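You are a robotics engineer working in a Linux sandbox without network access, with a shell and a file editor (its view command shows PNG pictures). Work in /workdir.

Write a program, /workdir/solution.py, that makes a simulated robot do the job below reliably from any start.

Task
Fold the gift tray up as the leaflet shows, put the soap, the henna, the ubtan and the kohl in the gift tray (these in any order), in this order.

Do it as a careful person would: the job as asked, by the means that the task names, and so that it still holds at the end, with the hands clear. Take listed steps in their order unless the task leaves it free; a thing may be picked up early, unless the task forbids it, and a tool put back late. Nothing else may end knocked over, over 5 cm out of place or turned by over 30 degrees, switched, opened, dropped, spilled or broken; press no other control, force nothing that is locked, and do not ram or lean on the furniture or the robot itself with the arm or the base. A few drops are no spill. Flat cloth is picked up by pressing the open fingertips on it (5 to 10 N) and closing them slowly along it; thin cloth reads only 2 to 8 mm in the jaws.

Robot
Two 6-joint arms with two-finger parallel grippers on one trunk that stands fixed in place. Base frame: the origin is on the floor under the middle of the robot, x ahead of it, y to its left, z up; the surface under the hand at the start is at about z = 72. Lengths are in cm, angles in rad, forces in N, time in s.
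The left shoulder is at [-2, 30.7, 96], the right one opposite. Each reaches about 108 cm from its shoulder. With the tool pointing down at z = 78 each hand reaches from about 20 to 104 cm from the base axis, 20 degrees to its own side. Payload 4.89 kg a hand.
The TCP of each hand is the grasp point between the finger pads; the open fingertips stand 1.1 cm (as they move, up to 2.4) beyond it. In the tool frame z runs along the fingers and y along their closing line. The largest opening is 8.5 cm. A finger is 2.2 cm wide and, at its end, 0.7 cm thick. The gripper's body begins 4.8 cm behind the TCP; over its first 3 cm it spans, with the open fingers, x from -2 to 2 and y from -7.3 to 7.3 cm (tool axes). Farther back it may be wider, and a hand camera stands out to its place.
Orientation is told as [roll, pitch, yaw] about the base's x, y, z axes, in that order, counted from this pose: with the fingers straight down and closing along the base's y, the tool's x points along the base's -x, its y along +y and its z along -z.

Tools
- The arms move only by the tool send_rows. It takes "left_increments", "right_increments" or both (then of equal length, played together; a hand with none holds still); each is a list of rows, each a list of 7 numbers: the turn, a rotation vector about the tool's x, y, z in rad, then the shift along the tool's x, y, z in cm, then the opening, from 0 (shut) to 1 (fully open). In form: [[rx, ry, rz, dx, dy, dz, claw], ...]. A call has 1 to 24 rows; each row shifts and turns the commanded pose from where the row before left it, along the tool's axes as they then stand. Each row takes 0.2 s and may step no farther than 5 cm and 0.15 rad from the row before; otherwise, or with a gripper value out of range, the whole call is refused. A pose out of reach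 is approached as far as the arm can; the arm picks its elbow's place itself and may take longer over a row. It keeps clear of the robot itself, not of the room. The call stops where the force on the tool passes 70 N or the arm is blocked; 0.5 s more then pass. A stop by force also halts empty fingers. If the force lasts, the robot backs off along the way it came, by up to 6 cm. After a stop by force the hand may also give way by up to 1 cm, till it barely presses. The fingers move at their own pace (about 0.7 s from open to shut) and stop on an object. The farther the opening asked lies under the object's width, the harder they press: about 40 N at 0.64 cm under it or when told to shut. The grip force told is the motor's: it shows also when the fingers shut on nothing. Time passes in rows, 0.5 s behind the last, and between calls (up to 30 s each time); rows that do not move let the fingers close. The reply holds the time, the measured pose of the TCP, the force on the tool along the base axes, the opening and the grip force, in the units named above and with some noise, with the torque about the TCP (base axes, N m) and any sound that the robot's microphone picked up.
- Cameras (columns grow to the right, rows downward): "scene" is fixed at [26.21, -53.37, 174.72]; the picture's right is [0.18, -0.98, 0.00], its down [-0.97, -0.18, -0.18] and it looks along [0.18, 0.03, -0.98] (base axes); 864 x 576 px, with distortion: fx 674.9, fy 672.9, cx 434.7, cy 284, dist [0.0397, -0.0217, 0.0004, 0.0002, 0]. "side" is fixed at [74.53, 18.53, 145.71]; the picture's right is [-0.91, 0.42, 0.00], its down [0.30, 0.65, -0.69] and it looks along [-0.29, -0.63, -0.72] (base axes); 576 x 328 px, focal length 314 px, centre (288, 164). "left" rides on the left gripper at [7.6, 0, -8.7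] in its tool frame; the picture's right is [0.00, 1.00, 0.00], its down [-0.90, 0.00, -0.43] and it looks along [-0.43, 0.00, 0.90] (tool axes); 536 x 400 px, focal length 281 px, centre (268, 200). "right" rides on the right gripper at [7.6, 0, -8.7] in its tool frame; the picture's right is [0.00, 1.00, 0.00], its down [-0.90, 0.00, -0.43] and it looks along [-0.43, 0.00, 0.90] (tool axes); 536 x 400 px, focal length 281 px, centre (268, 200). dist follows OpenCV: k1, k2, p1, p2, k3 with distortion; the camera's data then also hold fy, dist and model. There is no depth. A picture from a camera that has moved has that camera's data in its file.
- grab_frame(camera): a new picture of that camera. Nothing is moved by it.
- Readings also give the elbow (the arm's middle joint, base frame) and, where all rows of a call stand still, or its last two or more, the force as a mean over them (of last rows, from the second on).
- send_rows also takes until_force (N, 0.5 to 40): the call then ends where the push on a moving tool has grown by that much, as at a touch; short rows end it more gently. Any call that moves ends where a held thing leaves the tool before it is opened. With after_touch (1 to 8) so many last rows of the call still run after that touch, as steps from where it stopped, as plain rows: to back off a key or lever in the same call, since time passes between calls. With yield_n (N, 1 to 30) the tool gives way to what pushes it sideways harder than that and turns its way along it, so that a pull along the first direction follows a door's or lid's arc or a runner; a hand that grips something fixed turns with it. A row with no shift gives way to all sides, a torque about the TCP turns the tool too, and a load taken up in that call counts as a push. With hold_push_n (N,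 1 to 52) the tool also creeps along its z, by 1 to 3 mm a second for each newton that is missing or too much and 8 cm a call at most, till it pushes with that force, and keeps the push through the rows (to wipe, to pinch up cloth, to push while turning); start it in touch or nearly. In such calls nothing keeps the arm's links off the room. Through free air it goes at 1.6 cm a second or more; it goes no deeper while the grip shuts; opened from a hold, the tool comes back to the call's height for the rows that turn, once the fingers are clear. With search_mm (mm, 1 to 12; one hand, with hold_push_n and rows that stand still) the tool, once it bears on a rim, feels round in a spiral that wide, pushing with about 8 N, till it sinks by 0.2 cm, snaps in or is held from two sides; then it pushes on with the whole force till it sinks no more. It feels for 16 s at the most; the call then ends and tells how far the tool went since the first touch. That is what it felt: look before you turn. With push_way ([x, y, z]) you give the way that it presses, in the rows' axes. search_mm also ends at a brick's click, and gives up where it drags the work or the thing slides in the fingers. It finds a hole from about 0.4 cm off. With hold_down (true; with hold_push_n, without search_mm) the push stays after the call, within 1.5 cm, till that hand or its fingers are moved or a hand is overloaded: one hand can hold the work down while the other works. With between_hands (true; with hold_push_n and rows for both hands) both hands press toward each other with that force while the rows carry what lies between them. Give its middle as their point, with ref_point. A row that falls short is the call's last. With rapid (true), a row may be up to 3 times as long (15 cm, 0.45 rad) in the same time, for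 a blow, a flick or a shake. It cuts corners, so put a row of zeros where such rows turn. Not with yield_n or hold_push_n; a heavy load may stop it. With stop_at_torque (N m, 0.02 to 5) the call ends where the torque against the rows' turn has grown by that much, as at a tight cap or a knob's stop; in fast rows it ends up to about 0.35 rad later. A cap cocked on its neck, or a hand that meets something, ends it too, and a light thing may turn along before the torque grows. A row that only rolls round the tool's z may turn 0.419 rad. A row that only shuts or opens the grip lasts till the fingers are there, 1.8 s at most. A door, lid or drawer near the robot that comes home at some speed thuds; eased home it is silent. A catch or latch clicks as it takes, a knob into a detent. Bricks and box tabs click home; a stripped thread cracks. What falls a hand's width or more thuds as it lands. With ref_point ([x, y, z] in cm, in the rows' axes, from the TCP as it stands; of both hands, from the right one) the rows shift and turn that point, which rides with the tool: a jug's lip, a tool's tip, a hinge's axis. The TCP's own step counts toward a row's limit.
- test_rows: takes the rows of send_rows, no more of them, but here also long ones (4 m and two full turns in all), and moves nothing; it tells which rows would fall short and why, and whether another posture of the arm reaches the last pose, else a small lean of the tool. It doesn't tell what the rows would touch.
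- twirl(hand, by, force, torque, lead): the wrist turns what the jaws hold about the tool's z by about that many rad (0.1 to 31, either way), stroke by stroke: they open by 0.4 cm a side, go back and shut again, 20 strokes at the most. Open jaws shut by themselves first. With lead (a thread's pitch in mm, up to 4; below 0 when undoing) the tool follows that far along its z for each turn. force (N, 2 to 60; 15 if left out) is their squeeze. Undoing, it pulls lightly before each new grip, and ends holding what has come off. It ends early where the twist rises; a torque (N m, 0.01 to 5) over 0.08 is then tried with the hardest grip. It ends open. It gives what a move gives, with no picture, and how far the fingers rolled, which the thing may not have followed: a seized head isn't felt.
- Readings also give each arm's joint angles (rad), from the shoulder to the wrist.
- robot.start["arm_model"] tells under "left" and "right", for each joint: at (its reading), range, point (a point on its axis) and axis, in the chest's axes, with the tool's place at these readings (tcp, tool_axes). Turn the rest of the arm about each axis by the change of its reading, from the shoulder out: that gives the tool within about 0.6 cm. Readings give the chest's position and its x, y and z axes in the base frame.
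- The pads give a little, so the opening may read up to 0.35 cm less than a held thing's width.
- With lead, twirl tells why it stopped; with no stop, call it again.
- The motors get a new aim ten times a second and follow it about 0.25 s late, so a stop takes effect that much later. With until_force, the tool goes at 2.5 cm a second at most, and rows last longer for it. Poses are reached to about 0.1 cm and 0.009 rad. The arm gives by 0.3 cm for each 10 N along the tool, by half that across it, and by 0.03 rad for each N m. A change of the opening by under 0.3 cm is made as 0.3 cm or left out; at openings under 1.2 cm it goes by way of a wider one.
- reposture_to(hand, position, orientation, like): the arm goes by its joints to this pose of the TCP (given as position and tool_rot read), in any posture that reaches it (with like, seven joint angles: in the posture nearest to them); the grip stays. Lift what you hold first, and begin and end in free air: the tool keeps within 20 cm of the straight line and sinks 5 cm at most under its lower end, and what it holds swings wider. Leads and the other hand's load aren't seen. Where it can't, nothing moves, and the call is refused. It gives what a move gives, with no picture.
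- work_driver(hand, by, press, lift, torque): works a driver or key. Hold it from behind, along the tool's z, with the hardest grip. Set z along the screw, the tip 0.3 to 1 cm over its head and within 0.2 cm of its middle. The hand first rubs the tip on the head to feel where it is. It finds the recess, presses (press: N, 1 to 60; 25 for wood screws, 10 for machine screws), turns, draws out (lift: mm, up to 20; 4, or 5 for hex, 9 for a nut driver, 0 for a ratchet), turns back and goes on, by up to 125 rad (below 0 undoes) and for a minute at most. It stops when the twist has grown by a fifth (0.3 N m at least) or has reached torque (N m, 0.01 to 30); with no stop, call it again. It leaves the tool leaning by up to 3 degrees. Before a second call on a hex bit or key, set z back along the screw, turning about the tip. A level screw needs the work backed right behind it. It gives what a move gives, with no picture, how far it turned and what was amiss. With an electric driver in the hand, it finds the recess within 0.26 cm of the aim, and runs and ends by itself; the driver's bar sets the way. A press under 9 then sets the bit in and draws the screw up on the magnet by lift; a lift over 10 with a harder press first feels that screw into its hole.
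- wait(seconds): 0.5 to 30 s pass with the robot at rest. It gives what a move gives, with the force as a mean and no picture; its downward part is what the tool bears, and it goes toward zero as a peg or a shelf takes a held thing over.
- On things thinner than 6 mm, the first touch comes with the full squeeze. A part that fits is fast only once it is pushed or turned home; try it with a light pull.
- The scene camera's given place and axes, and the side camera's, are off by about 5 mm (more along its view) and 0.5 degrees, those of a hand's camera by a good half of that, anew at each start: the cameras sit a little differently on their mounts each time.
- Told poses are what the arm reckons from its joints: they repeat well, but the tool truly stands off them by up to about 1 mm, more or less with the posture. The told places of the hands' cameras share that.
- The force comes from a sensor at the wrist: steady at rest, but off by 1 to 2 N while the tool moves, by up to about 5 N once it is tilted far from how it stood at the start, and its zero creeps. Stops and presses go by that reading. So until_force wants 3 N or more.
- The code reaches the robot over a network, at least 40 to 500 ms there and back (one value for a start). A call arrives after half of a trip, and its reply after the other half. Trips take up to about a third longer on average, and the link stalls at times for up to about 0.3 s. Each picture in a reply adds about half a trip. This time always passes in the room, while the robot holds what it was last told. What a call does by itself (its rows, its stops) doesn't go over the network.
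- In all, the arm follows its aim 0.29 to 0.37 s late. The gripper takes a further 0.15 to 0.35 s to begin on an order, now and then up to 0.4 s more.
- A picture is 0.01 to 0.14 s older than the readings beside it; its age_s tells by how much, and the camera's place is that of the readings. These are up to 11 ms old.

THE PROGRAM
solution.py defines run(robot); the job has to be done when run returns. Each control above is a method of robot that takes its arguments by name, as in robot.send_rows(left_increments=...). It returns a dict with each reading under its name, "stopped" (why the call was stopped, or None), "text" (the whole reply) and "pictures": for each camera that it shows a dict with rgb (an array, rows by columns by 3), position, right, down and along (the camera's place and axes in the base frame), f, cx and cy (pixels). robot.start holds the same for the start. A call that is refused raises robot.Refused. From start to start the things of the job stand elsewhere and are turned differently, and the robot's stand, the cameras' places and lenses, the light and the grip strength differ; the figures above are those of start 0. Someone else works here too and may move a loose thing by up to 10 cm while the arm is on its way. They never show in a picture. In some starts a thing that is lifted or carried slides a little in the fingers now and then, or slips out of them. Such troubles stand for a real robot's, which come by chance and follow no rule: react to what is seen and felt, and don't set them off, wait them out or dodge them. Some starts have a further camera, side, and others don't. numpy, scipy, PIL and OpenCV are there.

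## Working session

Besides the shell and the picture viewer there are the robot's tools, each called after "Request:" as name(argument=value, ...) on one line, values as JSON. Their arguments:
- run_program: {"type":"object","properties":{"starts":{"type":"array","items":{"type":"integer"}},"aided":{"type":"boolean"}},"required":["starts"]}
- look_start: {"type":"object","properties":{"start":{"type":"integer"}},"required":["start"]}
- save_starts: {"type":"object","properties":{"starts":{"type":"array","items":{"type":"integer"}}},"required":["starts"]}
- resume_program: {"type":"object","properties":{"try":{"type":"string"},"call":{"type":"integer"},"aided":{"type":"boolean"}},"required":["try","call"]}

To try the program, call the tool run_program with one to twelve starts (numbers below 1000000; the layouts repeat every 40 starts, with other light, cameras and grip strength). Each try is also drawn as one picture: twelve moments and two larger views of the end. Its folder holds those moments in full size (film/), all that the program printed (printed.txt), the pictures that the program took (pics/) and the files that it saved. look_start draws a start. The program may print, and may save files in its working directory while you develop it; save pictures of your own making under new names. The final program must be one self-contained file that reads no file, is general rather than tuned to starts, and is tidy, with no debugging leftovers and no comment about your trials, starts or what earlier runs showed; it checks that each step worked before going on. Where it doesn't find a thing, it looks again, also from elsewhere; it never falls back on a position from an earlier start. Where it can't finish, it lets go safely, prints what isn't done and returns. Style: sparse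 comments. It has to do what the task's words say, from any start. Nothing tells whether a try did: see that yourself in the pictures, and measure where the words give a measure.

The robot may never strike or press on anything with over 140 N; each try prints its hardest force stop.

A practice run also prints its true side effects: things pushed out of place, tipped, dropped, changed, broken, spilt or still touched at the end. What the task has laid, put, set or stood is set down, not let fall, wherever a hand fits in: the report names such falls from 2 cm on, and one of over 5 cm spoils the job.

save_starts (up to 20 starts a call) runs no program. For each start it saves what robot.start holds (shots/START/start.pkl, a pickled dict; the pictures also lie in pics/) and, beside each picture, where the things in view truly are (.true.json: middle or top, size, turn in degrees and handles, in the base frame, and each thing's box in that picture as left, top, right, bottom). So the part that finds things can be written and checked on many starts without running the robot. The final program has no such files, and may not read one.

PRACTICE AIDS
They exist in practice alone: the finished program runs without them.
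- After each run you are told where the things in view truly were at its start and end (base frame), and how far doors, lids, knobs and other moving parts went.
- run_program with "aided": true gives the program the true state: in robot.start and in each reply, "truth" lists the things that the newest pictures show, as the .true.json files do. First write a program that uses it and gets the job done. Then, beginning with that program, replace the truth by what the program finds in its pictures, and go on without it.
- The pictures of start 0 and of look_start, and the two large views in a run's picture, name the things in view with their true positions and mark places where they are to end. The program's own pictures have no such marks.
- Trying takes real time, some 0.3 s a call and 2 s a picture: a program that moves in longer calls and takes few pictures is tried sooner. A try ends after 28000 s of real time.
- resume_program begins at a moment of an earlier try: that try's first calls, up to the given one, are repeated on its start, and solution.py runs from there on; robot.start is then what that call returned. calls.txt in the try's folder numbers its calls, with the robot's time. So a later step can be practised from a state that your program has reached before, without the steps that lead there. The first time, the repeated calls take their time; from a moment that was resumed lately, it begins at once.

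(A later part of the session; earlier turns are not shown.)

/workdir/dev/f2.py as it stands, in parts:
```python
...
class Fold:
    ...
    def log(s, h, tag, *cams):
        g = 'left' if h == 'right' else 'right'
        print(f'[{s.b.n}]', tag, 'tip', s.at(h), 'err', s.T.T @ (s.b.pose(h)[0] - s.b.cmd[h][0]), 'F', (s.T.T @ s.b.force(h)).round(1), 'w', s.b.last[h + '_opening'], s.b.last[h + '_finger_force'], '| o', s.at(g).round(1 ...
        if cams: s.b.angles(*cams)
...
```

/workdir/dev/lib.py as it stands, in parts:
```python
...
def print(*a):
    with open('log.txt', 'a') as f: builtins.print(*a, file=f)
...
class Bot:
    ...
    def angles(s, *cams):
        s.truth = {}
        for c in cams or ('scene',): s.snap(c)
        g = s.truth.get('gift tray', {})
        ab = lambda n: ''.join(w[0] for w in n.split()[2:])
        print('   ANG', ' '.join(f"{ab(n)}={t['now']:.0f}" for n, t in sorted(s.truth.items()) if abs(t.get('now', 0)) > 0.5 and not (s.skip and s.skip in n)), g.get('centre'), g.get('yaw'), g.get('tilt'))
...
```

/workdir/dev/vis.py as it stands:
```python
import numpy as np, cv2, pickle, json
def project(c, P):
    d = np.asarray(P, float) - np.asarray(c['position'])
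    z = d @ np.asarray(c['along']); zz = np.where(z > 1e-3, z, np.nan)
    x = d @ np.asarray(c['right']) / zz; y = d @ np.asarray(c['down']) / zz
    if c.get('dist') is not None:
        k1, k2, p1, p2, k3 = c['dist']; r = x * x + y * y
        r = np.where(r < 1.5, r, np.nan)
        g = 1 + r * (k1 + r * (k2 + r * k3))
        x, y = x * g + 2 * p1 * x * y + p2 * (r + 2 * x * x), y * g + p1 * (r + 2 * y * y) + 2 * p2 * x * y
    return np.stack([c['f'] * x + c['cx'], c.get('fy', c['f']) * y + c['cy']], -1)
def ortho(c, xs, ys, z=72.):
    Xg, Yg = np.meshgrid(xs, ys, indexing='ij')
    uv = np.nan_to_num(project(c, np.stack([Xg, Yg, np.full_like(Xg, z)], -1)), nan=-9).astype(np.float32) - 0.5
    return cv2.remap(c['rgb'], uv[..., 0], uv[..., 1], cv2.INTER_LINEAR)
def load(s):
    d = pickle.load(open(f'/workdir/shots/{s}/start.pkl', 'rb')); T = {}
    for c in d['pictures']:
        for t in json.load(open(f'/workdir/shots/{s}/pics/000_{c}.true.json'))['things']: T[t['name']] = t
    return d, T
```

View /workdir/pics/a.png

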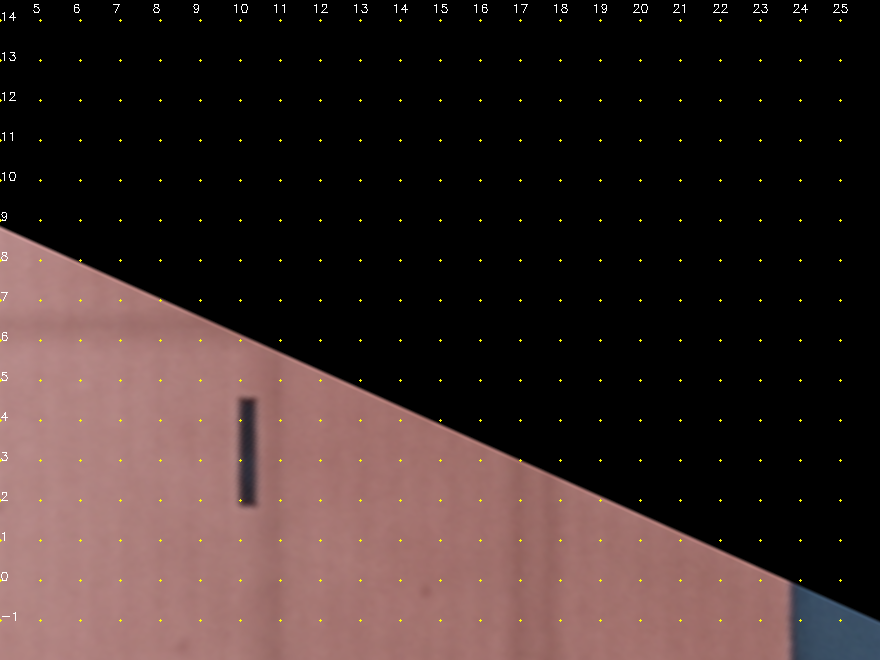

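```bash
cd /workdir && cat > dev/t4.py <<'EOF'
import sys; sys.path.insert(0,'/workdir/dev')
from vis import *
xs=np.arange(-27,27.01,0.05); ys=np.arange(15,-15.01,-0.05); Xg,Yg=np.meshgrid(xs,ys)
ax,ay=abs(Xg),abs(Yg)
M=cv2.GaussianBlur((((ax<14)&(ay<12.98))|((ax<16.5)&(ay<11))|((ax<24.03)&(ay<6.3))).astype(np.float32),(0,0),6)
acc=[]
for s in range(30):
    d,T=load(s); g=T['gift tray']; y=np.radians(g['yaw'])
    for c in ('scene','right'):
        cam=d['pictures'][c]
        P=np.stack([g['centre'][0]+Xg*np.cos(y)-Yg*np.sin(y),g['centre'][1]+Xg*np.sin(y)+Yg*np.cos(y),72.25+0*Xg],-1)
        uv=project(cam,P).astype(np.float32)-.5
        im=cv2.remap(cam['rgb'],uv[...,0],uv[...,1],cv2.INTER_CUBIC).astype(np.float32)
        r=im[...,0]; lo,hi=np.median(r[M<.1]),np.median(r[M>.9]); m=np.clip((r-lo)/(hi-lo+1e-3),0,1).astype(np.float32)
        if abs(m-M).mean()>0.12: continue
        _,W=cv2.findTransformECC(M,cv2.GaussianBlur(m,(0,0),6),np.eye(2,3,dtype=np.float32),cv2.MOTION_EUCLIDEAN)
        m=cv2.warpAffine(m,W,M.shape[::-1],flags=cv2.WARP_INVERSE_MAP|1)
        acc+=[m,m[::-1],m[:,::-1],m[::-1,::-1]]
A=np.median(acc,0); print(len(acc))
for x in (0,9,10,11,12,13,13.5,14,15,16,16.3,17,17.5,18,20,23.5):
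    col=A[:300,int((x+27)*20)]; print('x',x,'y',round(ys[np.argmax(col>.5)],2),end='; ')
for y in (0,1.5,2.2,3.4,4.4,5,6,7.3,8,9,10,10.5,11,11.5,12):
    row=A[int((15-y)*20)]; print('y',y,'x',round(-xs[np.argmax(row>.5)],2),end='; ')
EOF
python dev/t4.py
```

```text
124
x 0 y 12.95; x 9 y 12.95; x 10 y 13.0; x 11 y 12.75; x 12 y 12.7; x 13 y 12.6; x 13.5 y 12.6; x 14 y 12.55; x 15 y 12.15; x 16 y 11.6; x 16.3 y 11.45; x 17 y 6.8; x 17.5 y 6.35; x 18 y 6.35; x 20 y 6.3; x 23.5 y 6.1; y 0 x 23.95; y 1.5 x 23.95; y 2.2 x 24.0; y 3.4 x 24.1; y 4.4 x 24.1; y 5 x 23.95; y 6 x 23.9; y 7.3 x 16.65; y 8 x 16.75; y 9 x 16.75; y 10 x 16.75; y 10.5 x 16.75; y 11 x 16.75; y 11.5 x 16.2; y 12 x 15.25; 
```

```bash
mkdir -p /workdir/src && cd /workdir && cat > src/1_geometry.py <<'EOF'
"""Folds the gift tray from its flat blank, then sets the four goods in it.

Lengths are in cm, forces in N, joint angles in rad and all other angles in degrees.
A spot is (x, y, yaw) on the table; its own x points right, y to the back and z up.
A pose is (TCP position, tool axes, opening).
"""
from itertools import product

import cv2
import numpy as np
from scipy.spatial.transform import Rotation

X, Y, Z = np.eye(3)
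TABLE_Z = 72.0
TABLE_SIZE = (125.0, 60.0)
LEAFLET_SIZE = (42.0, 19.3, 26.5)
GOODS = {'soap': (7.5, 4.8, 2.6), 'henna': (8.0, 5.0, 2.2),
         'ubtan': (4.8, 4.8, 3.0), 'kohl': (4.0, 4.0, 2.2)}
JARS = ('ubtan', 'kohl')

# The blank: where its creases run and how long its panels are.
CARD = 0.3
WALL_Y, WALL = 6.65, 6.33
EAR_X = 10.48
EAR = [(0, 0.3), (6.27, 0.35), (6.27, 4.55), (3.7, 5.9), (0, 6.13)]
END_X, OUTER, STRIP, INNER = 10.83, 6.31, 0.67, 6.22


class Unfinished(Exception):
    """A step could not be done."""


def vec(*values):
    return np.array(values, float)


def cos_sin(angle):
    return np.cos(np.radians(angle)), np.sin(np.radians(angle))


def wrap(angle, period=360):
    return (angle + period / 2) % period - period / 2


def turn(axis, angle):
    return cv2.Rodrigues(axis * np.radians(angle))[0]


def to_base(spot, points):
    return np.asarray(points, float) @ turn(Z, spot[2]).T + vec(*spot[:2], TABLE_Z)


def to_local(spot, points):
    return (np.asarray(points, float) - vec(*spot[:2], TABLE_Z)) @ turn(Z, spot[2])


def moved(spot, x, y, yaw=0):
    return vec(*to_base(spot, (x, y, 0))[:2], spot[2] + yaw)


def centre(spot):
    return vec(*spot[:2], TABLE_Z)


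def rectangle(length, width):
    return vec((-1, -1), (1, -1), (1, 1), (-1, 1)) * (length / 2, width / 2)


def prism(outline, low, high):
    return vec(*[(x, y, z) for z in (low, high) for x, y in outline])


def box_gap(points, half):
    """Signed distance of points from a box that is centred on the origin."""
    over = np.abs(points[..., :len(half)]) - half
    return np.linalg.norm(np.maximum(over, 0), axis=-1) + np.minimum(over.max(-1), 0)


def good_shape(name):
    length, width, height = GOODS[name]
    if name in JARS:
        return [prism(np.transpose(cos_sin(np.arange(0, 360, 20))) * width / 2, 0, height)]
    return [prism(rectangle(length, width), 0, height)]


def leaflet_shape():
    length, width, height = LEAFLET_SIZE
    foot = prism(rectangle(length, width), 0, 0.3)
    return [np.vstack([foot, (-length / 2, 0, height), (length / 2, 0, height)])]


def on_wall(sy, angle, points):
    """Tray coordinates of points given along, up and inward of a long wall."""
    c, s = cos_sin(angle)
    return points @ vec(X, (0, sy * c, s), (0, -sy * s, c)) + (0, sy * WALL_Y, CARD / 2)


def on_ear(sx, angle, points):
    """Wall coordinates of points given along, up and inward of an ear."""
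    c, s = cos_sin(angle)
    return points @ vec((sx * c, 0, s), Y, (-sx * s, 0, c)) + (sx * EAR_X, 0, 0)


def tray_shape(folds):
    """The panels, for crease angles keyed (0, sy) for walls, (sx, sy) ears, (sx, 0) ends."""
    panels = [prism(rectangle(2 * END_X, 2 * WALL_Y), 0, CARD)]
    wall = prism(rectangle(2 * EAR_X, WALL) + (0, WALL / 2), -CARD / 2, CARD / 2)
    ear = prism(EAR, -CARD / 2, CARD / 2)
    for sy in (-1, 1):
        for part in (wall, on_ear(-1, folds[-1, sy], ear), on_ear(1, folds[1, sy], ear)):
            panels.append(on_wall(sy, folds[0, sy], part))
    for sx in (-1, 1):
        crease = vec(sx * END_X, 0, CARD / 2)
        sizes = (OUTER, 13.6), (STRIP, 12.7), (INNER, 12.5)
        for (length, width), angle in zip(sizes, np.cumsum(folds[sx, 0])):
            c, s = cos_sin(angle)
            axes = vec((sx * c, 0, s), Y, (-sx * s, 0, c))
            outline = rectangle(length, width) + (length / 2, 0)
            panels.append(prism(outline, -CARD / 2, CARD / 2) @ axes + crease)
            crease = crease + length * axes[0]
    return panels


def flat_folds():
    folds = dict.fromkeys(product((-1, 0, 1), (-1, 1)), 0)
    return {**folds, (-1, 0): (0, 0, 0), (1, 0): (0, 0, 0)}


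SIDE = {'left': -1, 'right': 1}
OTHER = {'left': 'right', 'right': 'left'}
SHOULDER = {'left': vec(6, 42, 96), 'right': vec(6, -42, 96)}
UPPER_ARM, FOREARM, WRIST_SIDE, WRIST_OUT, TOOL = 42.5, 39.2, 13.4, 10.0, 24.2
JOINT_RANGE = vec((-2.9, -1.6, 0.3, -1.1, 0.5, -3.0), (2.9, 1.9, 2.72, 4.7, 2.64, 3.0))
DOWN = np.diag([-1.0, 1.0, -1.0])
OPEN = 8.5


def tip_length(opening):
    """How far the fingertips stand beyond the TCP."""
    return np.sqrt(5.75 ** 2 - (opening / 2 - 0.57) ** 2) - 3.3


def tip_pose(spot, point, camera=-90, opening=0, lean=(0, 0)):
    """Fingertips down at a point of the spot, with the hand's camera at that bearing."""
    axes = (turn(Z, spot[2]) @ turn(X, -lean[1]) @ turn(Y, lean[0])
            @ turn(Z, camera + 180) @ DOWN)
    return to_base(spot, point) - axes[:, 2] * tip_length(opening), axes, opening


def raised(pose, height):
    return pose[0] + Z * height, pose[1], pose[2]


def joints_for(hand, pose):
    """The six joint angles for a pose, or None where it is out of reach."""
    mirror = vec(1, SIDE[hand], 1)
    x, z = pose[1][:, 0] * mirror, pose[1][:, 2] * mirror
    wrist = (pose[0] - SHOULDER[hand]) * mirror - TOOL * z
    radius = np.hypot(*wrist[:2])
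    if radius < 20:
        return None
    pan = np.arctan2(wrist[1], wrist[0]) - np.arcsin(WRIST_SIDE / radius)
    wrist, x, z = vec(wrist, x, z) @ turn(Z, np.degrees(pan))
    out = vec(-z[2], 0, z[0]) / np.hypot(z[0], z[2])
    ahead, _, up = wrist - WRIST_OUT * out
    bend = (ahead ** 2 + up ** 2 - UPPER_ARM ** 2 - FOREARM ** 2) / (2 * UPPER_ARM * FOREARM)
    if abs(bend) > 1:
        return None
    elbow = np.arccos(bend)
    lift = np.arctan2(ahead, up) - np.arctan2(FOREARM * np.sin(elbow), UPPER_ARM + FOREARM * bend)
    roll = np.arctan2(np.linalg.det([x, out, z]), -x @ out)
    q = vec(pan, lift, elbow, lift + elbow + np.arctan2(out[2], out[0]), np.arccos(z[1]), roll)
    return q if (q > JOINT_RANGE[0]).all() and (q < JOINT_RANGE[1]).all() else None


def arm_at(hand, q):
    """TCP position, tool axes and the links (two ends and a radius each) at joint angles."""
    pan, lift, elbow, pitch, swing, roll = q
    knee = UPPER_ARM * vec(np.sin(lift), 0, np.cos(lift))
    cuff = knee + FOREARM * vec(np.sin(lift + elbow), 0, np.cos(lift + elbow))
    out = vec(np.cos(pitch - lift - elbow), 0, np.sin(pitch - lift - elbow))
    z = Y * np.cos(swing) + vec(out[2], 0, -out[0]) * np.sin(swing)
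    x = np.cross(out, z) * np.sin(roll) - out * np.cos(roll)
    wrist = cuff + WRIST_SIDE * Y + WRIST_OUT * out
    basis = turn(Z, np.degrees(pan)).T * (1, SIDE[hand], 1)
    ends = vec((14 * Y, knee + 14 * Y), (knee + 14 * Y, knee), (knee, cuff),
               (cuff, cuff + WRIST_SIDE * Y), (wrist - 11 * out, wrist),
               (wrist - 2 * z, wrist + 13 * z)) @ basis + SHOULDER[hand]
    position = (wrist + TOOL * z) @ basis + SHOULDER[hand]
    x, z = x @ basis, z @ basis
    links = [(*pair, radius) for pair, radius in zip(ends, (7, 7, 5.5, 5, 5, 4.5))]
    return position, np.column_stack([x, np.cross(z, x), z]), links


def hand_links(pose):
    """Camera, fingers and knuckles, each as two ends and a radius."""
    position, axes, opening = pose
    tip, half = tip_length(opening), opening / 2
    parts = [((4, 0, -12), (8, 0, -10.5), 2.6)]
    for k in (-1, 1):
        parts += [((0, k * (half + 0.3), tip - 0.9), (0, k * (half + 0.3), tip - 4), 1.2),
                  ((0, k * (half + 1.2), tip - 5.5), (0, k * (4.3 + half / 4), -6.8), 2.1),
                  ((0, k * (half + 1.2), tip - 5.5), (0, k * 1.5, -8.5), 2.1)]
    return [(position + axes @ a, position + axes @ b, radius) for a, b, radius in parts]


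def balls_of(links):
    """Rows of centre and radius that fill the links."""
    share = np.linspace(0, 1, 7)[:, None]
    return np.vstack([vec(*a, r) * (1 - share) + vec(*b, r) * share for a, b, r in links])


EOF
cat > src/2_vision.py <<'EOF'
NEIGHBOURS = vec(*[step for step in product((0, -1, 1), repeat=3) if any(step)])
BALL = NEIGHBOURS / np.linalg.norm(NEIGHBOURS, axis=1, keepdims=True)


class View:
    """A picture, sorted by colour into table, card and the rest, less what the arms hide."""

    def __init__(self, picture, links):
        self.camera = picture
        self.eye = vec(*picture['position'])
        self.axes = vec(picture['right'], picture['down'], picture['along']).T
        self.rgb = cv2.GaussianBlur(np.asarray(picture['rgb'], np.float32), (0, 0), 0.8)
        self.clear = ~self.paint([np.vstack([a + 1.15 * r * BALL, b + 1.15 * r * BALL])
                                  for a, b, r in links if np.linalg.norm(b - self.eye) > 4])
        red, green, blue = np.log(self.rgb + 12).transpose(2, 0, 1)
        tones = np.dstack([red - blue, green - (red + blue) / 2, blue])
        bluish = self.clear & (tones[..., 0] < -0.2) & (abs(tones[..., 1] - 0.04) < 0.08)
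        tones -= np.median(tones[bluish], 0) if bluish.sum() > 2000 else (-0.4, 0.04, 4.8)
        self.warm, self.green, self.light = tones.transpose(2, 0, 1)
        self.table = (self.warm < 0.27) & (self.green < 0.15) & (self.light > -0.8)
        self.card = ~self.table & (self.green < -0.065) & (self.light > -1.2)

    def project(self, points):
        camera = self.camera
        x, y, depth = np.moveaxis((points - self.eye) @ self.axes, -1, 0)
        x, y = x / np.maximum(depth, 0.5), y / np.maximum(depth, 0.5)
        if camera.get('dist') is not None:
            k1, k2, p1, p2, k3 = camera['dist']
            r = np.minimum(x * x + y * y, 1.2)
            gain, near = 1 + r * (k1 + r * (k2 + r * k3)), r < 1.2
            x, y = (x * gain + near * (2 * p1 * x * y + p2 * (r + 2 * x * x)),
                    y * gain + near * (2 * p2 * x * y + p1 * (r + 2 * y * y)))
        return np.stack([camera['f'] * x + camera['cx'] - 0.5,
                         camera.get('fy', camera['f']) * y + camera['cy'] - 0.5], -1)

    def paint(self, solids, spot=None):
        """The pixels that convex solids cover."""
        points = np.vstack(solids) if spot is None else to_base(spot, np.vstack(solids))
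        ahead = (points - self.eye) @ self.axes[:, 2] > 0.5
        pixels = np.round(self.project(points) * 16).astype(np.int32)
        mask, first = np.zeros(self.rgb.shape[:2], np.uint8), 0
        for last in np.cumsum([len(solid) for solid in solids]):
            if ahead[first:last].any():
                cv2.fillConvexPoly(mask, cv2.convexHull(pixels[first:last]), 1, cv2.LINE_8, 4)
            first = last
        return mask.view(bool)

    def sample(self, image, points):
        """Values of an image at a grid of points, 0 outside the picture."""
        pixels = self.project(points).astype(np.float32)
        return cv2.remap(image.astype(np.float32), pixels, None, cv2.INTER_LINEAR)

    def votes(self, own, table):
        """For each pixel, how much it speaks for a thing of that colour on the table."""
        rest = np.where(self.paint([prism(rectangle(*TABLE_SIZE), 0, 0)], table), 0.3, -0.3)
        return (np.where(self.table, -1, np.where(own, 1, rest)) * self.clear).astype(np.float32)


def support(ballots, solids, spot):
    return sum(float(votes[view.paint(solids, spot)].sum()) for view, votes in ballots)


def fit(ballots, solids, spot, step=1.0, finest=0.05):
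    """Shifts and turns a shape until its outline gathers the most votes."""
    degrees_per_cm = np.degrees(1 / np.abs(np.vstack(solids)[:, :2]).max())
    best = support(ballots, solids, spot)
    while step >= finest:
        before = best
        for change in NEIGHBOURS * (step, step, step * degrees_per_cm):
            score = support(ballots, solids, moved(spot, *change))
            if score > best:
                best, spot = score, moved(spot, *change)
        if best == before:
            step /= 2
    return spot


def search(ballots, solids, yaws):
    """The best spot for a flat shape anywhere round the robot, to about 2 cm."""
    xs, ys = np.arange(-20, 150, 2.0), np.arange(-140, 140, 2.0)
    grid = np.stack(np.meshgrid(xs, ys, [TABLE_Z]), -1)[:, :, 0]
    plan = sum(view.sample(votes, grid) for view, votes in ballots)
    found = []
    for yaw in yaws:
        stamp = np.zeros((81, 81), np.float32)
        for solid in solids:
            corners = np.round((solid @ turn(Z, yaw).T)[:, :2] / 2 + 40).astype(np.int32)
            cv2.fillConvexPoly(stamp, cv2.convexHull(corners), 1)
        scores = cv2.filter2D(plan, -1, stamp, borderType=cv2.BORDER_CONSTANT)
        _, score, _, (column, row) = cv2.minMaxLoc(scores)
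        found.append((score, xs[column], ys[row], yaw))
    return vec(*max(found)[1:])


def find_table(views):
    ballots = [(view, (view.table - 0.4).astype(np.float32) * view.clear) for view in views]
    top = [prism(rectangle(*TABLE_SIZE), -2, 0)]
    return fit(ballots, top, search(ballots, top, range(-165, -10, 5)), 2, 0.2)


def find_blank(views, table):
    ballots = [(view, view.votes(view.card, table)) for view in views]
    blank = tray_shape(flat_folds())
    return fit(ballots, blank, search(ballots, blank, table[2] + np.arange(-90, 90, 6)), 1, 0.1)


def find_leaflet(views, table, tray_solids):
    ballots = []
    for view in views:
        white = (view.warm < 0.65) & (view.light > -0.1) & ~view.card
        ballots.append((view, view.votes(white, table) * ~view.paint(tray_solids)))
    shape = leaflet_shape()
    spots = [moved(table, x, y) for x in range(-42, 43, 6) for y in range(-20, 21, 5)]
    return fit(ballots, shape, max(spots, key=lambda spot: support(ballots, shape, spot)), 2, 0.2)


EOF
cat > dev/v1.py <<'EOF'
import sys,time; sys.path.insert(0,'/workdir/dev')
from vis import load
exec(open('/workdir/src/1_geometry.py').read()); exec(open('/workdir/src/2_vision.py').read())
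np.set_printoptions(precision=1,suppress=True,linewidth=200)
def links_of(d):
    L=[]
    for h in SIDE:
        pose=(vec(*d[h+'_position']),Rotation.from_euler('xyz',d[h+'_tool_rot']).as_matrix()@DOWN,d[h+'_opening'])
        q=np.delete(d[h+'_joint angles'],2); q2=joints_for(h,pose); p,R,l=arm_at(h,q)
        assert q2 is None or abs(q-q2).max()<0.03,(q,q2)
        assert abs(p-pose[0]).max()<.5 and abs(R-pose[1]).max()<.02
        L+=l+hand_links(pose)
    return L
def draw(v,items):
    im=np.ascontiguousarray(v.camera['rgb'][...,::-1]).copy()
    for m,c in [(~v.clear,(255,0,255))]+[(v.paint(s,p),(0,255,0)) for s,p in items]:
        cv2.drawContours(im,cv2.findContours(m.astype(np.uint8),cv2.RETR_LIST,1)[0],-1,c,1)
    return im
if __name__=='__main__':
  W=[]
  for s in map(int,sys.argv[1:]):
    d,T=load(s); t0=time.time(); L=links_of(d)
    views=[View(p,L) for p in d['pictures'].values()]
    table=find_table(views); t1=time.time(); blank=find_blank(views,table); t2=time.time()
    leaf=find_leaflet(views,table,[to_base(blank,p) for p in tray_shape(flat_folds())])
    e=lambda p,n:vec(*(p[:2]-T[n]['centre'][:2]),wrap(p[2]-T[n]['yaw'],180)) if n in T else None
    print(s,table,e(blank,'gift tray'),e(leaf,'leaflet'),vec(t1-t0,t2-t1,time.time()-t2))
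    it=[([prism(rectangle(*TABLE_SIZE),-2,0)],table),(tray_shape(flat_folds()),blank),(leaflet_shape(),leaf)]
    W.append(np.hstack([cv2.resize(draw(v,it),(int(v.rgb.shape[1]*400/v.rgb.shape[0]),400),interpolation=cv2.INTER_AREA) for v in (views[0],views[1],views[3])]))
  cv2.imwrite('/workdir/pics/a.png',np.vstack(W[:3]))
EOF
python dev/v1.py 4 10 16 2 11 13 14
```

```text
4 [ 48.7 -44.6 -96.1] [ 6.3  2.7 43.3] None [0.3 0.4 0.3]
10 [ 54.5 -51.6 -97.9] [-0.3 -0.   0.2] [ 0.2 -0.3  0.4] [0.5 0.3 0.3]
16 [ 73.9 -36.5 -77.7] [-0.2  1.   0.4] [-0.   0.5 -0.2] [0.4 0.3 0.3]
2 [ 55.  -40.5 -90.7] [0.  0.1 0. ] [0.4 0.2 0.5] [0.3 0.2 0.3]
11 [ 53.2 -54.3 -93.4] [ 0.1 -0.  -0.1] [ 0.3 -0.3 -0.1] [0.3 0.2 0.2]
13 [ 69.6 -13.6 -56.6] [ 0.  -0.  -0.2] [ 0.3  0.  -0.3] [0.3 0.2 0.3]
14 [ 65.   -0.7 -49.5] [ 0.1 -0.3  0.4] [ 0.9  0.3 -3. ] [0.3 0.3 0.3]
```

View /workdir/pics/a.png

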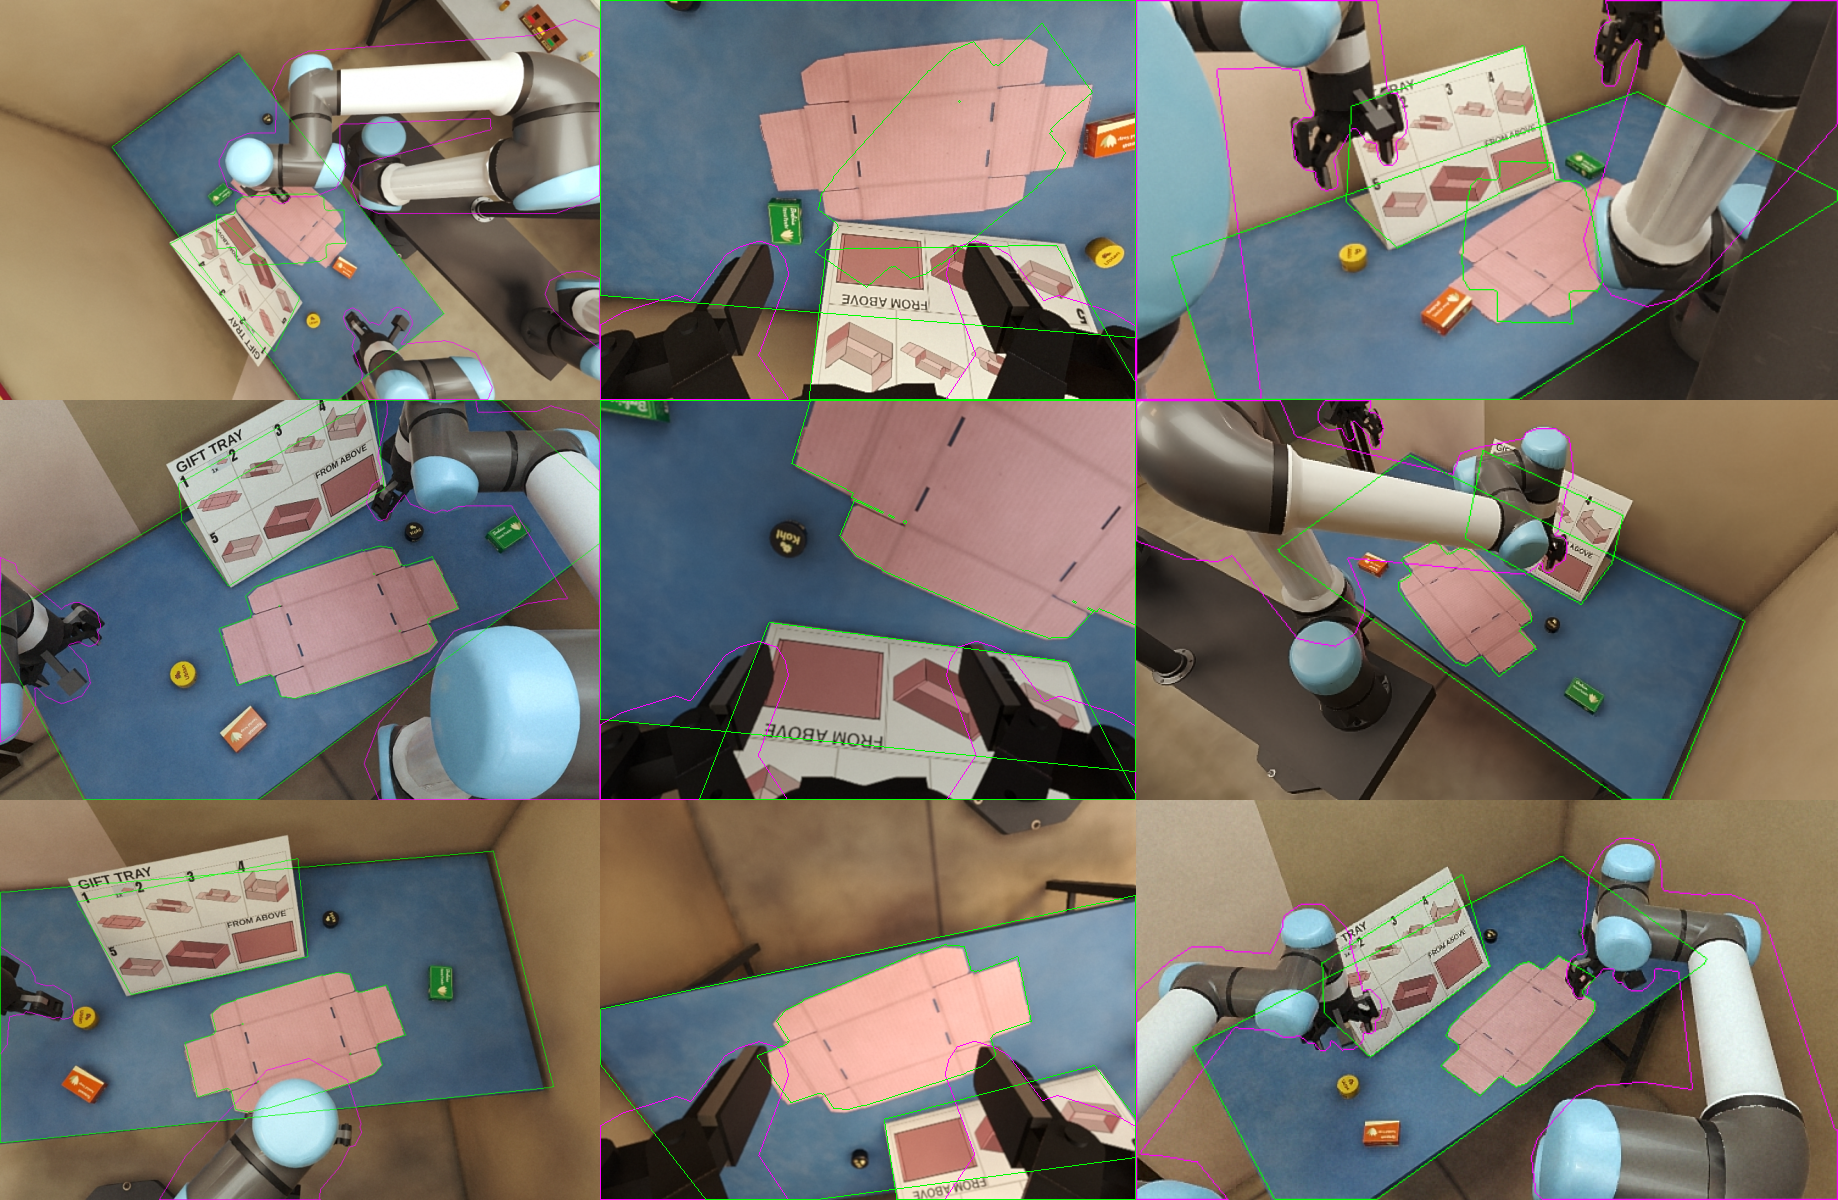

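```bash
cd /workdir && sed -i 's/rectangle(\*TABLE_SIZE), -2, 0/rectangle(*TABLE_SIZE), 0, 0/' src/2_vision.py && sed -i 's/TABLE_SIZE),-2,0/TABLE_SIZE),0,0/' dev/v1.py && cat > dev/v2.py <<'EOF'
import sys; sys.path.insert(0,'/workdir/dev')
from v1 import *
from scipy.optimize import minimize
d,T=load(4); views=[View(p,links_of(d)) for p in d['pictures'].values()]
cv2.imwrite('/workdir/pics/a.png',np.hstack([cv2.resize((np.dstack([v.table,~v.clear*.5,v.card])*255).astype(np.uint8),(400,280)) for v in views]))
S=[];TB=[]
for s in (2,10,11,13,15,16,17,21,22,24,27):
    d,T=load(s); views=[View(p,links_of(d)) for p in d['pictures'].values()]; table=find_table(views)
    blank=vec(*T['gift tray']['centre'][:2],T['gift tray']['yaw']); B=[]
    for view in views:
        white = (view.warm < 0.65) & (view.light > -0.1) & ~view.card
        B.append((view, view.votes(white, table) * ~view.paint(tray_shape(flat_folds()),blank)))
    S.append((B,vec(*T['leaflet']['centre'][:2],T['leaflet']['yaw'])))
    bl=[(v,(v.table-.4)*v.clear) for v in views]
    r=minimize(lambda x:-support(bl,[prism(rectangle(*x[3:]),0,0)],x[:3]),[*table,125,60],method='Nelder-Mead',options=dict(initial_simplex=np.vstack([np.zeros(5),np.eye(5)])+[*table,125,60])); print(r.x[3:],end='')
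def shape(x): return [vec(*[(k*21,y,z) for k in (-1,1) for y,z in ((x[0],0),(x[1],x[2]),(x[3],0))])]
x0=vec(-9.65,3,26.5,9.65)
r=minimize(lambda x:-sum(support(B,shape(x),p) for B,p in S),x0,method='Nelder-Mead',options=dict(initial_simplex=np.vstack([np.zeros(4),2*np.eye(4)])+x0)); print(r.x)
EOF
python dev/v2.py
```

```text
[123.6  58.8][123.8  59. ][124.6  58.8][122.3  58.9][126.2  58.9][122.6  59.7][123.5  59. ][124.6  58.5][123.7  59.2][123.3  58.8][123.2  57.7][-9.5  4.6 27.7  8. ]
```

View /workdir/pics/a.png

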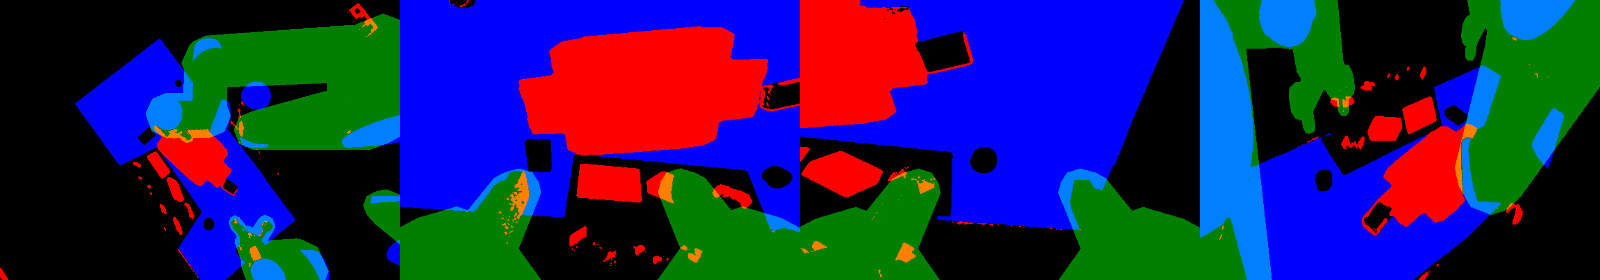

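```bash
cd /workdir && python - <<'EOF'
s=open('src/1_geometry.py').read()
s=s.replace("TABLE_SIZE = (125.0, 60.0)\nLEAFLET_SIZE = (42.0, 19.3, 26.5)","TABLE_SIZE = (124.0, 59.2)\nLEAFLET_WIDTH, LEAFLET_PROFILE = 42.0, ((-9.6, 0), (4.6, 27), (9.6, 0))")
s=s.replace("""    length, width, height = LEAFLET_SIZE
    foot = prism(rectangle(length, width), 0, 0.3)
    return [np.vstack([foot, (-length / 2, 0, height), (length / 2, 0, height)])]
""","""    return [vec(*[(k * LEAFLET_WIDTH / 2, y, z) for k in (-1, 1) for y, z in LEAFLET_PROFILE])]
""")
s=s.replace("""    ends = vec((14 * Y, knee + 14 * Y), (knee + 14 * Y, knee), (knee, cuff),
""","""    ends = vec((0 * Y, 14 * Y), (14 * Y, knee + 14 * Y), (knee + 14 * Y, knee), (knee, cuff),
""").replace("(7, 7, 5.5, 5, 5, 4.5)","(7.5, 7, 7, 5.5, 5, 5, 4.5)")
open('src/1_geometry.py','w').write(s)
s=open('src/2_vision.py').read()
s=s.replace("""    ballots = [(view, view.votes(view.card, table)) for view in views]
    blank =""","""    ballots = [(view, (view.card - 0.5).astype(np.float32) * view.clear) for view in views]
    blank =""")
s+='''def name_by_colour(red, green, blue):
    hue = np.degrees(np.arctan2(np.sqrt(3) * (green - blue), 2 * red - green - blue))
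    chroma = 1 - min(red, green, blue) / max(red, green, blue)
    if chroma < 0.25 and red < 170:
        return 'kohl'
    return 'henna' if hue > 80 else 'ubtan' if hue > 38 else 'soap'


def find_goods(view, table, known_solids):
    """The goods that a picture shows lying free on the table, by name."""
    top = view.paint([prism(rectangle(*np.subtract(TABLE_SIZE, 1)), 0, 0)], table)
    free = view.clear & ~view.paint(known_solids)
    blobs = (top & free & ~view.table).astype(np.uint8)
    count, labels = cv2.connectedComponents(cv2.morphologyEx(blobs, cv2.MORPH_OPEN, np.ones((7, 7))))
    found = {}
    for label in range(1, count):
        blob = labels == label
        core = cv2.erode(blob.astype(np.uint8), np.ones((5, 5))).view(bool)
        name = name_by_colour(*view.rgb[core].mean(0))
        shape = good_shape(name)
        ballots = [(view, (np.where(blob, 1, np.where(view.table, -1, -0.2)) * free))]
        row, column = np.argwhere(blob).mean(0)
        x, y = view.ground(column, row, GOODS[name][2] / 2)
        spot = max((vec(x, y, yaw) for yaw in range(0, 180, 15)),
                   key=lambda spot: support(ballots, shape, spot))
        if not 0.4 < blob.sum() / max(view.paint(shape, spot).sum(), 1) < 2:
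            continue
        spot = fit(ballots, shape, spot, 0.5)
        outline = view.paint(shape, spot)
        whole = cv2.contourArea(cv2.convexHull(view.project(to_base(spot, shape[0])).astype('f')))
        match = (outline & blob).sum() / max((outline | blob).sum(), whole)
        if match > max(0.75, found.get(name, (0,))[0]):
            found[name] = match, spot, view.rgb[core].mean(0)
    return found


'''
s=s.replace("""    def paint(self""","""    def ground(self, column, row, height):
        \"\"\"Roughly where a pixel's ray meets a level above the table.\"\"\"
        camera = self.camera
        ray = self.axes @ (column - camera['cx'], row - camera['cy'], camera['f'])
        return (self.eye + ray * (TABLE_Z + height - self.eye[2]) / ray[2])[:2]

    def paint(self""")
open('src/2_vision.py','w').write(s)
EOF
cat > dev/v3.py <<'EOF'
import sys,pickle; sys.path.insert(0,'/workdir/dev')
from v1 import *
out={}; C={}; E={}
for s in range(30):
    d,T=load(s); L=links_of(d); views={c:View(p,L) for c,p in d['pictures'].items()}; vs=list(views.values())
    table=find_table(vs); blank=find_blank(vs,table); ts=[to_base(blank,p) for p in tray_shape(flat_folds())]; leaf=find_leaflet(vs,table,ts)
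    e=lambda p,n:vec(*(p[:2]-T[n]['centre'][:2]),0 if n in JARS else wrap(p[2]-T[n]['yaw'],180)) if n in T else None
    out[s]=table,vec(*T['gift tray']['centre'][:2],table[2]+wrap(T['gift tray']['yaw']-table[2],180)),leaf,{n:vec(*T[n]['centre'][:2],T[n]['yaw']) for n in GOODS}
    msg=''
    for c,v in views.items():
        f=find_goods(v,table,ts+[to_base(leaf,leaflet_shape()[0])]); msg+=f' {c[:2]}:'+''.join(n[0] for n in f)
        for n,(m,p,col) in f.items():
            if abs(e(p,n)[:2]).max()>3: msg+=f' BAD {n} {e(p,n)} {m:.2f} {col}'
            else:
                r,g,b=col; C.setdefault(n,[]).append([np.degrees(np.arctan2(np.sqrt(3)*(g-b),2*r-g-b)),100*(1-min(col)/max(col)),r,m*100]); E.setdefault(c,[]).append(abs(e(p,n)))
    print(s,e(blank,'gift tray'),e(leaf,'leaflet'),to_local(table,centre(leaf))[:2],round(leaf[2]-table[2]),msg)
for n,v in C.items(): print(n,*np.percentile(v,[0,5,50,95,100],axis=0).T)
for n,v in E.items(): print(n,*np.percentile(v,[50,100],axis=0))
pickle.dump(out,open('/workdir/dev/layouts.pkl','wb'))
EOF
python dev/v3.py
```

```text
0 [-0.2 -0.1 -0.1] None [ 7.  15.2] -7  sc:suh ri:h le:us si:hus
1 [-0.1 -0.1 -0.5] None [ 6.5 17.2] -3  sc:s ri:h le:su si:hsu
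2 [0.  0.1 0. ] [0.3 0.1 0.4] [-3.5 12.3] 6  sc:s ri:h le:su si:h
3 [-0.3 -0.   0.2] None [11.8 18.8] -1  sc:hus ri: le:u si:hus
4 [-0.1 -0.1 -0.6] None [-6.  18.3] -1  sc:hsu ri:shu le:su si:hus
5 [-0.4  0.  -0.9] None [-2.8 16.3] -3  sc:ush ri:h le:us si:hsu
6 [-0.1 -0.1  0.1] None [ 4.  19.5] 0  sc:hus ri: le:su si:hus
7 [-0.1  0.2 -0.5] None [-2.3 17.5] 3  sc:hsu ri:hs le:us si:s
8 [-0.   0.  -0.6] None [-9.2  9.9] 16  sc:hsu ri: le:su si:hs
9 [-0.3  0.1  0.7] None [ 2.3 17.7] 3  sc:hus ri:kh le:u si:us
10 [-0.3 -0.   0.3] [-0.3 -0.5  0.8] [ 3.5 18.1] 0  sc:hus ri: le:u si:sh
11 [ 0.1 -0.  -0.1] [ 0.2 -0.1 -0.5] [-11.5  14.2] 1  sc:hsu ri:u le:u si:us
12 [-0.3  0.1  0.4] None [ 3.3 18.9] -1  sc:uh ri:h le:u si:hus
13 [ 0.  -0.  -0.2] [ 0.1 -0.1  0.4] [ 8.  15.5] 0  sc:us ri:h le:u si:sh
14 [ 0.1 -0.3  0.2] [ 0.1  0.1 -0.1] [-0.1 16. ] -4  sc:su ri:h le: si:hsu
15 [0.1 0.1 0. ] [-0.5  0.8  0.2] [-7.  18.1] 0  sc:us ri:h le:u si:hs
16 [-0.3  0.8  0.9] [-0.2  1.   0.4] [-9.8 13.1] 8  sc:hus ri: le:su si:us
17 [-0.3  0.2  0.3] [ 0.1 -0.1 -0.1] [-4.3 19.1] 1  sc:hs ri:h le:u si:hu
18 [-0.3 -0.1  0.9] None [-0.9 13.4] -8  sc:hs ri:h le:us si:h
19 [-0.5  0.  -0.9] None [-0.6 17.6] -3  sc:hsu ri:hsu le:su si:h
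20 [-0.1  0.2  0.1] None [ 0.5 15.2] -8  sc:ush ri:kh le:su si:uh
21 [ 0.1  0.  -0.1] [ 0.  -0.2  0.6] [ 0.2 16.7] -3  sc:suh ri:h le:s si:hsu
22 [ 0.2 -0.5  0.1] [ 0.7 -1.  -0. ] [-3.1 18.4] 1  sc:hsu ri:h le:s si:h
23 [ 0.1  0.4 -0.3] None [-2.7 17. ] 2  sc:ushk ri:h le:su si:hsu
24 [ 0.1  0.3 -0.8] [ 0.1  0.8 -0.4] [-7.7 16.7] 0  sc:us ri:h le:su si:hu
25 [ 0.3  0.1 -0.1] None [ 3.9 16. ] -5  sc:hsu ri:h le:u si:su
26 [-0.2  0.1 -0.6] None [-0.7 15.5] -2  sc:us ri:h le:u si:hus
27 [-0.4 -0.5 -0. ] [ 0.1 -0.4  0.5] [-9.2 18.4] 1  sc:us ri:h le:u si:hs
28 [-0.2 -0.1  0.4] None [ 0.5 17.7] -3  sc:hsu ri: le:us si:hus
29 [-0.2 -0.2  0.1] None [-1.3 17.2] 2  sc:hsu ri:h le:s si:su
soap [18.7 20.  23.8 27.  33.2] [13.9 39.1 68.9 75.6 80.2] [143.2 156.4 190.2 232.1 251.1] [75.1 82.6 93.6 96.5 97.4]
ubtan [42.1 44.5 47.6 49.9 55. ] [37.3 49.  81.6 88.4 89.3] [147.2 157.6 185.6 219.7 236.7] [81.6 89.  94.3 96.8 97.3]
henna [ 89.1 107.9 116.6 125.  128.8] [21.3 45.1 51.2 57.3 61. ] [ 39.2  47.2  66.4  91.8 179.1] [75.2 85.6 94.5 97.9 98.8]
kohl [40.3 40.6 43.  46.2 46.6] [14.3 15.1 22.5 24.  24.2] [125.4 128.3 154.8 160.7 161.4] [82.3 82.3 83.  84.7 84.9]
scene [0.4 0.4 0.3] [2.  1.9 3.8]
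right [0.3 0.2 0.5] [0.6 0.9 2.1]
left [0.1 0.2 0. ] [0.8 0.7 3.8]
side [0.3 0.5 0.7] [1.6 2.5 8.4]
```

```bash
cd /workdir && python - <<'EOF'
s=open('src/2_vision.py').read()
s=s.replace("""    chroma = 1 - min(red, green, blue) / max(red, green, blue)
    if chroma < 0.25 and red < 170:
        return 'kohl'
    return 'henna' if hue > 80 else 'ubtan' if hue > 38 else 'soap'
""","""    if hue > 80 and green - blue > 15:
        return 'henna'
    if red - blue < 55 and red < 215:
        return 'kohl'
    return 'ubtan' if hue > 38 else 'soap'
""")
open('src/2_vision.py','w').write(s)
EOF
python dev/v3.py | sed 's/\[.*\] *-*[0-9]*  / /'
```

```text
0  sc:sukh ri:hk le:us si:hu
1  sc:s ri:h le:su si:hsu
2  sc:s ri:hk le:su si:h
3  sc:khus ri: le:u si:hus
4  sc:hsu ri:shu le:su si:hus
5  sc:ush ri:h le:us si:hsu
6  sc:hus ri: le:su si:hus
7  sc:khsu ri:hs le:us si:s
8  sc:hsu ri:k le:su si:hs
9  sc:hus ri:kh le:u si:us
10  sc:hkus ri:k le:u si:sh
11  sc:hksu ri:u le:u si:us
12  sc:uh ri:kh le:u si:hus
13  sc:kus ri:h le:u si:sh
14  sc:su ri:kh le: si:hsu
15  sc:kus ri:hk le:u si:hs
16  sc:khus ri:k le:su si:us
17  sc:hs ri:hk le:u si:hu
18  sc:hs ri:h le:us si:h
19  sc:hsu ri:hksu le:su si:h
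20  sc:ush ri:kh le:su si:uhk
21  sc:sukh ri:kh le:s si:hsu
22  sc:hsku ri:h le:s si:h
23  sc:ushk ri:h le:su si:hsu
24  sc:us ri:h le:su si:hu
25  sc:hsku ri:hk le:u si:su
26  sc:kus ri:h le:u si:hus
27  sc:us ri:hk le:u si:hs
28  sc:hsu ri:k le:us si:hus
29  sc:hsu ri:hk le:s si:su
soap [18.7 20.  23.8 27.  33.2] [13.9 41.2 68.9 75.6 80.2] [143.2 156.4 190.3 232.1 251.1] [75.1 82.4 93.6 96.5 97.4]
ubtan [42.1 44.5 47.6 49.9 55. ] [37.3 49.  81.6 88.4 89.3] [147.2 157.6 185.6 219.7 236.7] [81.6 89.  94.3 96.8 97.3]
kohl [37.7 38.5 43.  47.5 49.4] [14.3 23.3 34.6 41.9 45.1] [ 52.3  57.8  73.4 140.1 161.4] [75.8 76.  79.1 84.7 86.9]
henna [ 89.1 107.9 116.6 125.  128.8] [21.3 45.1 51.2 57.3 61. ] [ 39.2  47.2  66.4  91.8 179.1] [75.2 85.6 94.5 97.9 98.8]
scene [0.4 0.4 0.1] [2.4 1.9 3.8]
right [0.3 0.2 0.2] [1.2 1.  2.1]
left [0.1 0.2 0. ] [0.8 0.7 3.8]
side [0.3 0.5 0.7] [1.6 2.5 8.4]
```

```bash
cd /workdir && python - <<'EOF'
s=open('src/2_vision.py').read()
s=s.replace("""        self.table = (self.warm < 0.27) & (self.green < 0.15) & (self.light > -0.8)
""","""        blue = (self.warm < 0.27) & (self.green < 0.15) & (self.light > -0.9)
        level = cv2.blur(self.light * blue, (41, 41)) / (cv2.blur(1.0 * blue, (41, 41)) + 1e-3)
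        self.table = blue & (self.light > level - 0.33)
""").replace("max(0.75, found","max(0.7, found")
open('src/2_vision.py','w').write(s)
EOF
python dev/v3.py | sed 's/\[.*\] *-*[0-9]*  / /' | awk 'NR<=30{printf "%s |",$0;next}{print}'
```

```text
0  sc:sukh ri:hk le:us si:khu |1  sc:s ri:h le:su si:hksu |2  sc:s ri:hk le:su si:h |3  sc:khus ri: le:u si:khus |4  sc:khsu ri:shu le:su si:hus |5  sc:ush ri:h le:us si:hsu |6  sc:hkus ri: le:su si:hus |7  sc:khsu ri:hs le:us si:ks |8  sc:hksu ri:k le:su si:hks |9  sc:khus ri:kh le:u si:us |10  sc:hkus ri:k le:u si:skh |11  sc:hksu ri:uk le:u si:kus |12  sc:uh ri:kh le:u si:hkus |13  sc:kus ri:hk le:u si:ksh |14  sc:su ri:kh le: si:hksu |15  sc:kus ri:hk le:u si:khs |16  sc:khus ri:k le:su si:kus |17  sc:khs ri:hk le:u si:hu |18  sc:hkus ri:hk le:us si:h |19  sc:hsu ri:hk le:su si:kh |20  sc:ushk ri:kh le:su si:uhk |21  sc:sukh ri:kh le:s si:hksu |22  sc:hsku ri:kh le:sk si:hk |23  sc:ushk ri:kh le:su si:hsu |24  sc:us ri:hk le:su si:khus |25  sc:hsku ri:hk le:u si:su |26  sc:kus ri:hk le:u si:hus |27  sc:us ri:hk le:ku BAD kohl [-13.7  59.9   0. ] 0.70 [171.4 132.4 116.4] si:hks |28  sc:hsu ri:k le:us si:hus |29  sc:khsu ri:hk le:su si:ksu BAD kohl [ 1.9 -3.3  0. ] 0.83 [39.1 36.9 29. ] |soap [18.7 19.9 23.7 27.  32.4] [14.1 41.2 68.8 75.6 79.3] [142.6 155.2 188.3 229.5 248.8] [71.4 81.7 92.1 95.8 97. ]
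ubtan [41.7 44.5 47.5 49.9 55. ] [37.  49.  81.  88.2 89.9] [144.8 154.3 183.9 216.1 236.6] [72.  84.1 92.8 95.7 97.3]
kohl [23.9 35.9 42.8 49.3 53. ] [12.9 22.6 34.9 42.7 46.8] [ 35.9  49.9  69.1 116.8 165.1] [71.3 75.  88.2 93.9 96. ]
henna [ 90.1 108.1 116.9 125.2 129. ] [21.4 44.9 51.1 57.3 61.1] [ 39.2  47.   65.   90.1 176.2] [75.  88.3 94.9 98.  98.5]
scene [0.4 0.4 0. ] [2.4 1.7 5.6]
right [0.2 0.2 0. ] [1.3 0.9 2.1]
left [0.2 0.2 0. ] [0.8 0.7 1.8]
side [0.3 0.5 0.3] [1.5 2.3 9. ]
```

```bash
cd /workdir && sed -i 's/max(0.7, found/max(0.73, found/' src/2_vision.py && cat > dev/t5.py <<'EOF'
import sys; sys.path.insert(0,'/workdir/dev')
from vis import *
xs=np.arange(35,-25,-0.2); ys=np.arange(70,-70,-0.2); W=[]
for s,c in ((4,'scene'),(10,'side')):
    d,T=load(s); im=np.clip(ortho(d['pictures'][c],xs,ys,79.7)*1.6,0,255).astype(np.uint8)
    for x in range(-20,35,10):
        for y in range(-60,70,10): cv2.circle(im,((70-y)*5,(35-x)*5),2,(255,255,0),-1)
        cv2.putText(im,str(x),(0,(35-x)*5),0,.4,(255,255,255))
    for y in range(-60,70,10): cv2.putText(im,str(y),((70-y)*5-8,10),0,.4,(255,255,255))
    W.append(im)
cv2.imwrite('/workdir/pics/a.png',np.hstack(W)[...,::-1])
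EOF
python dev/t5.py
```

```text
(no output)
```

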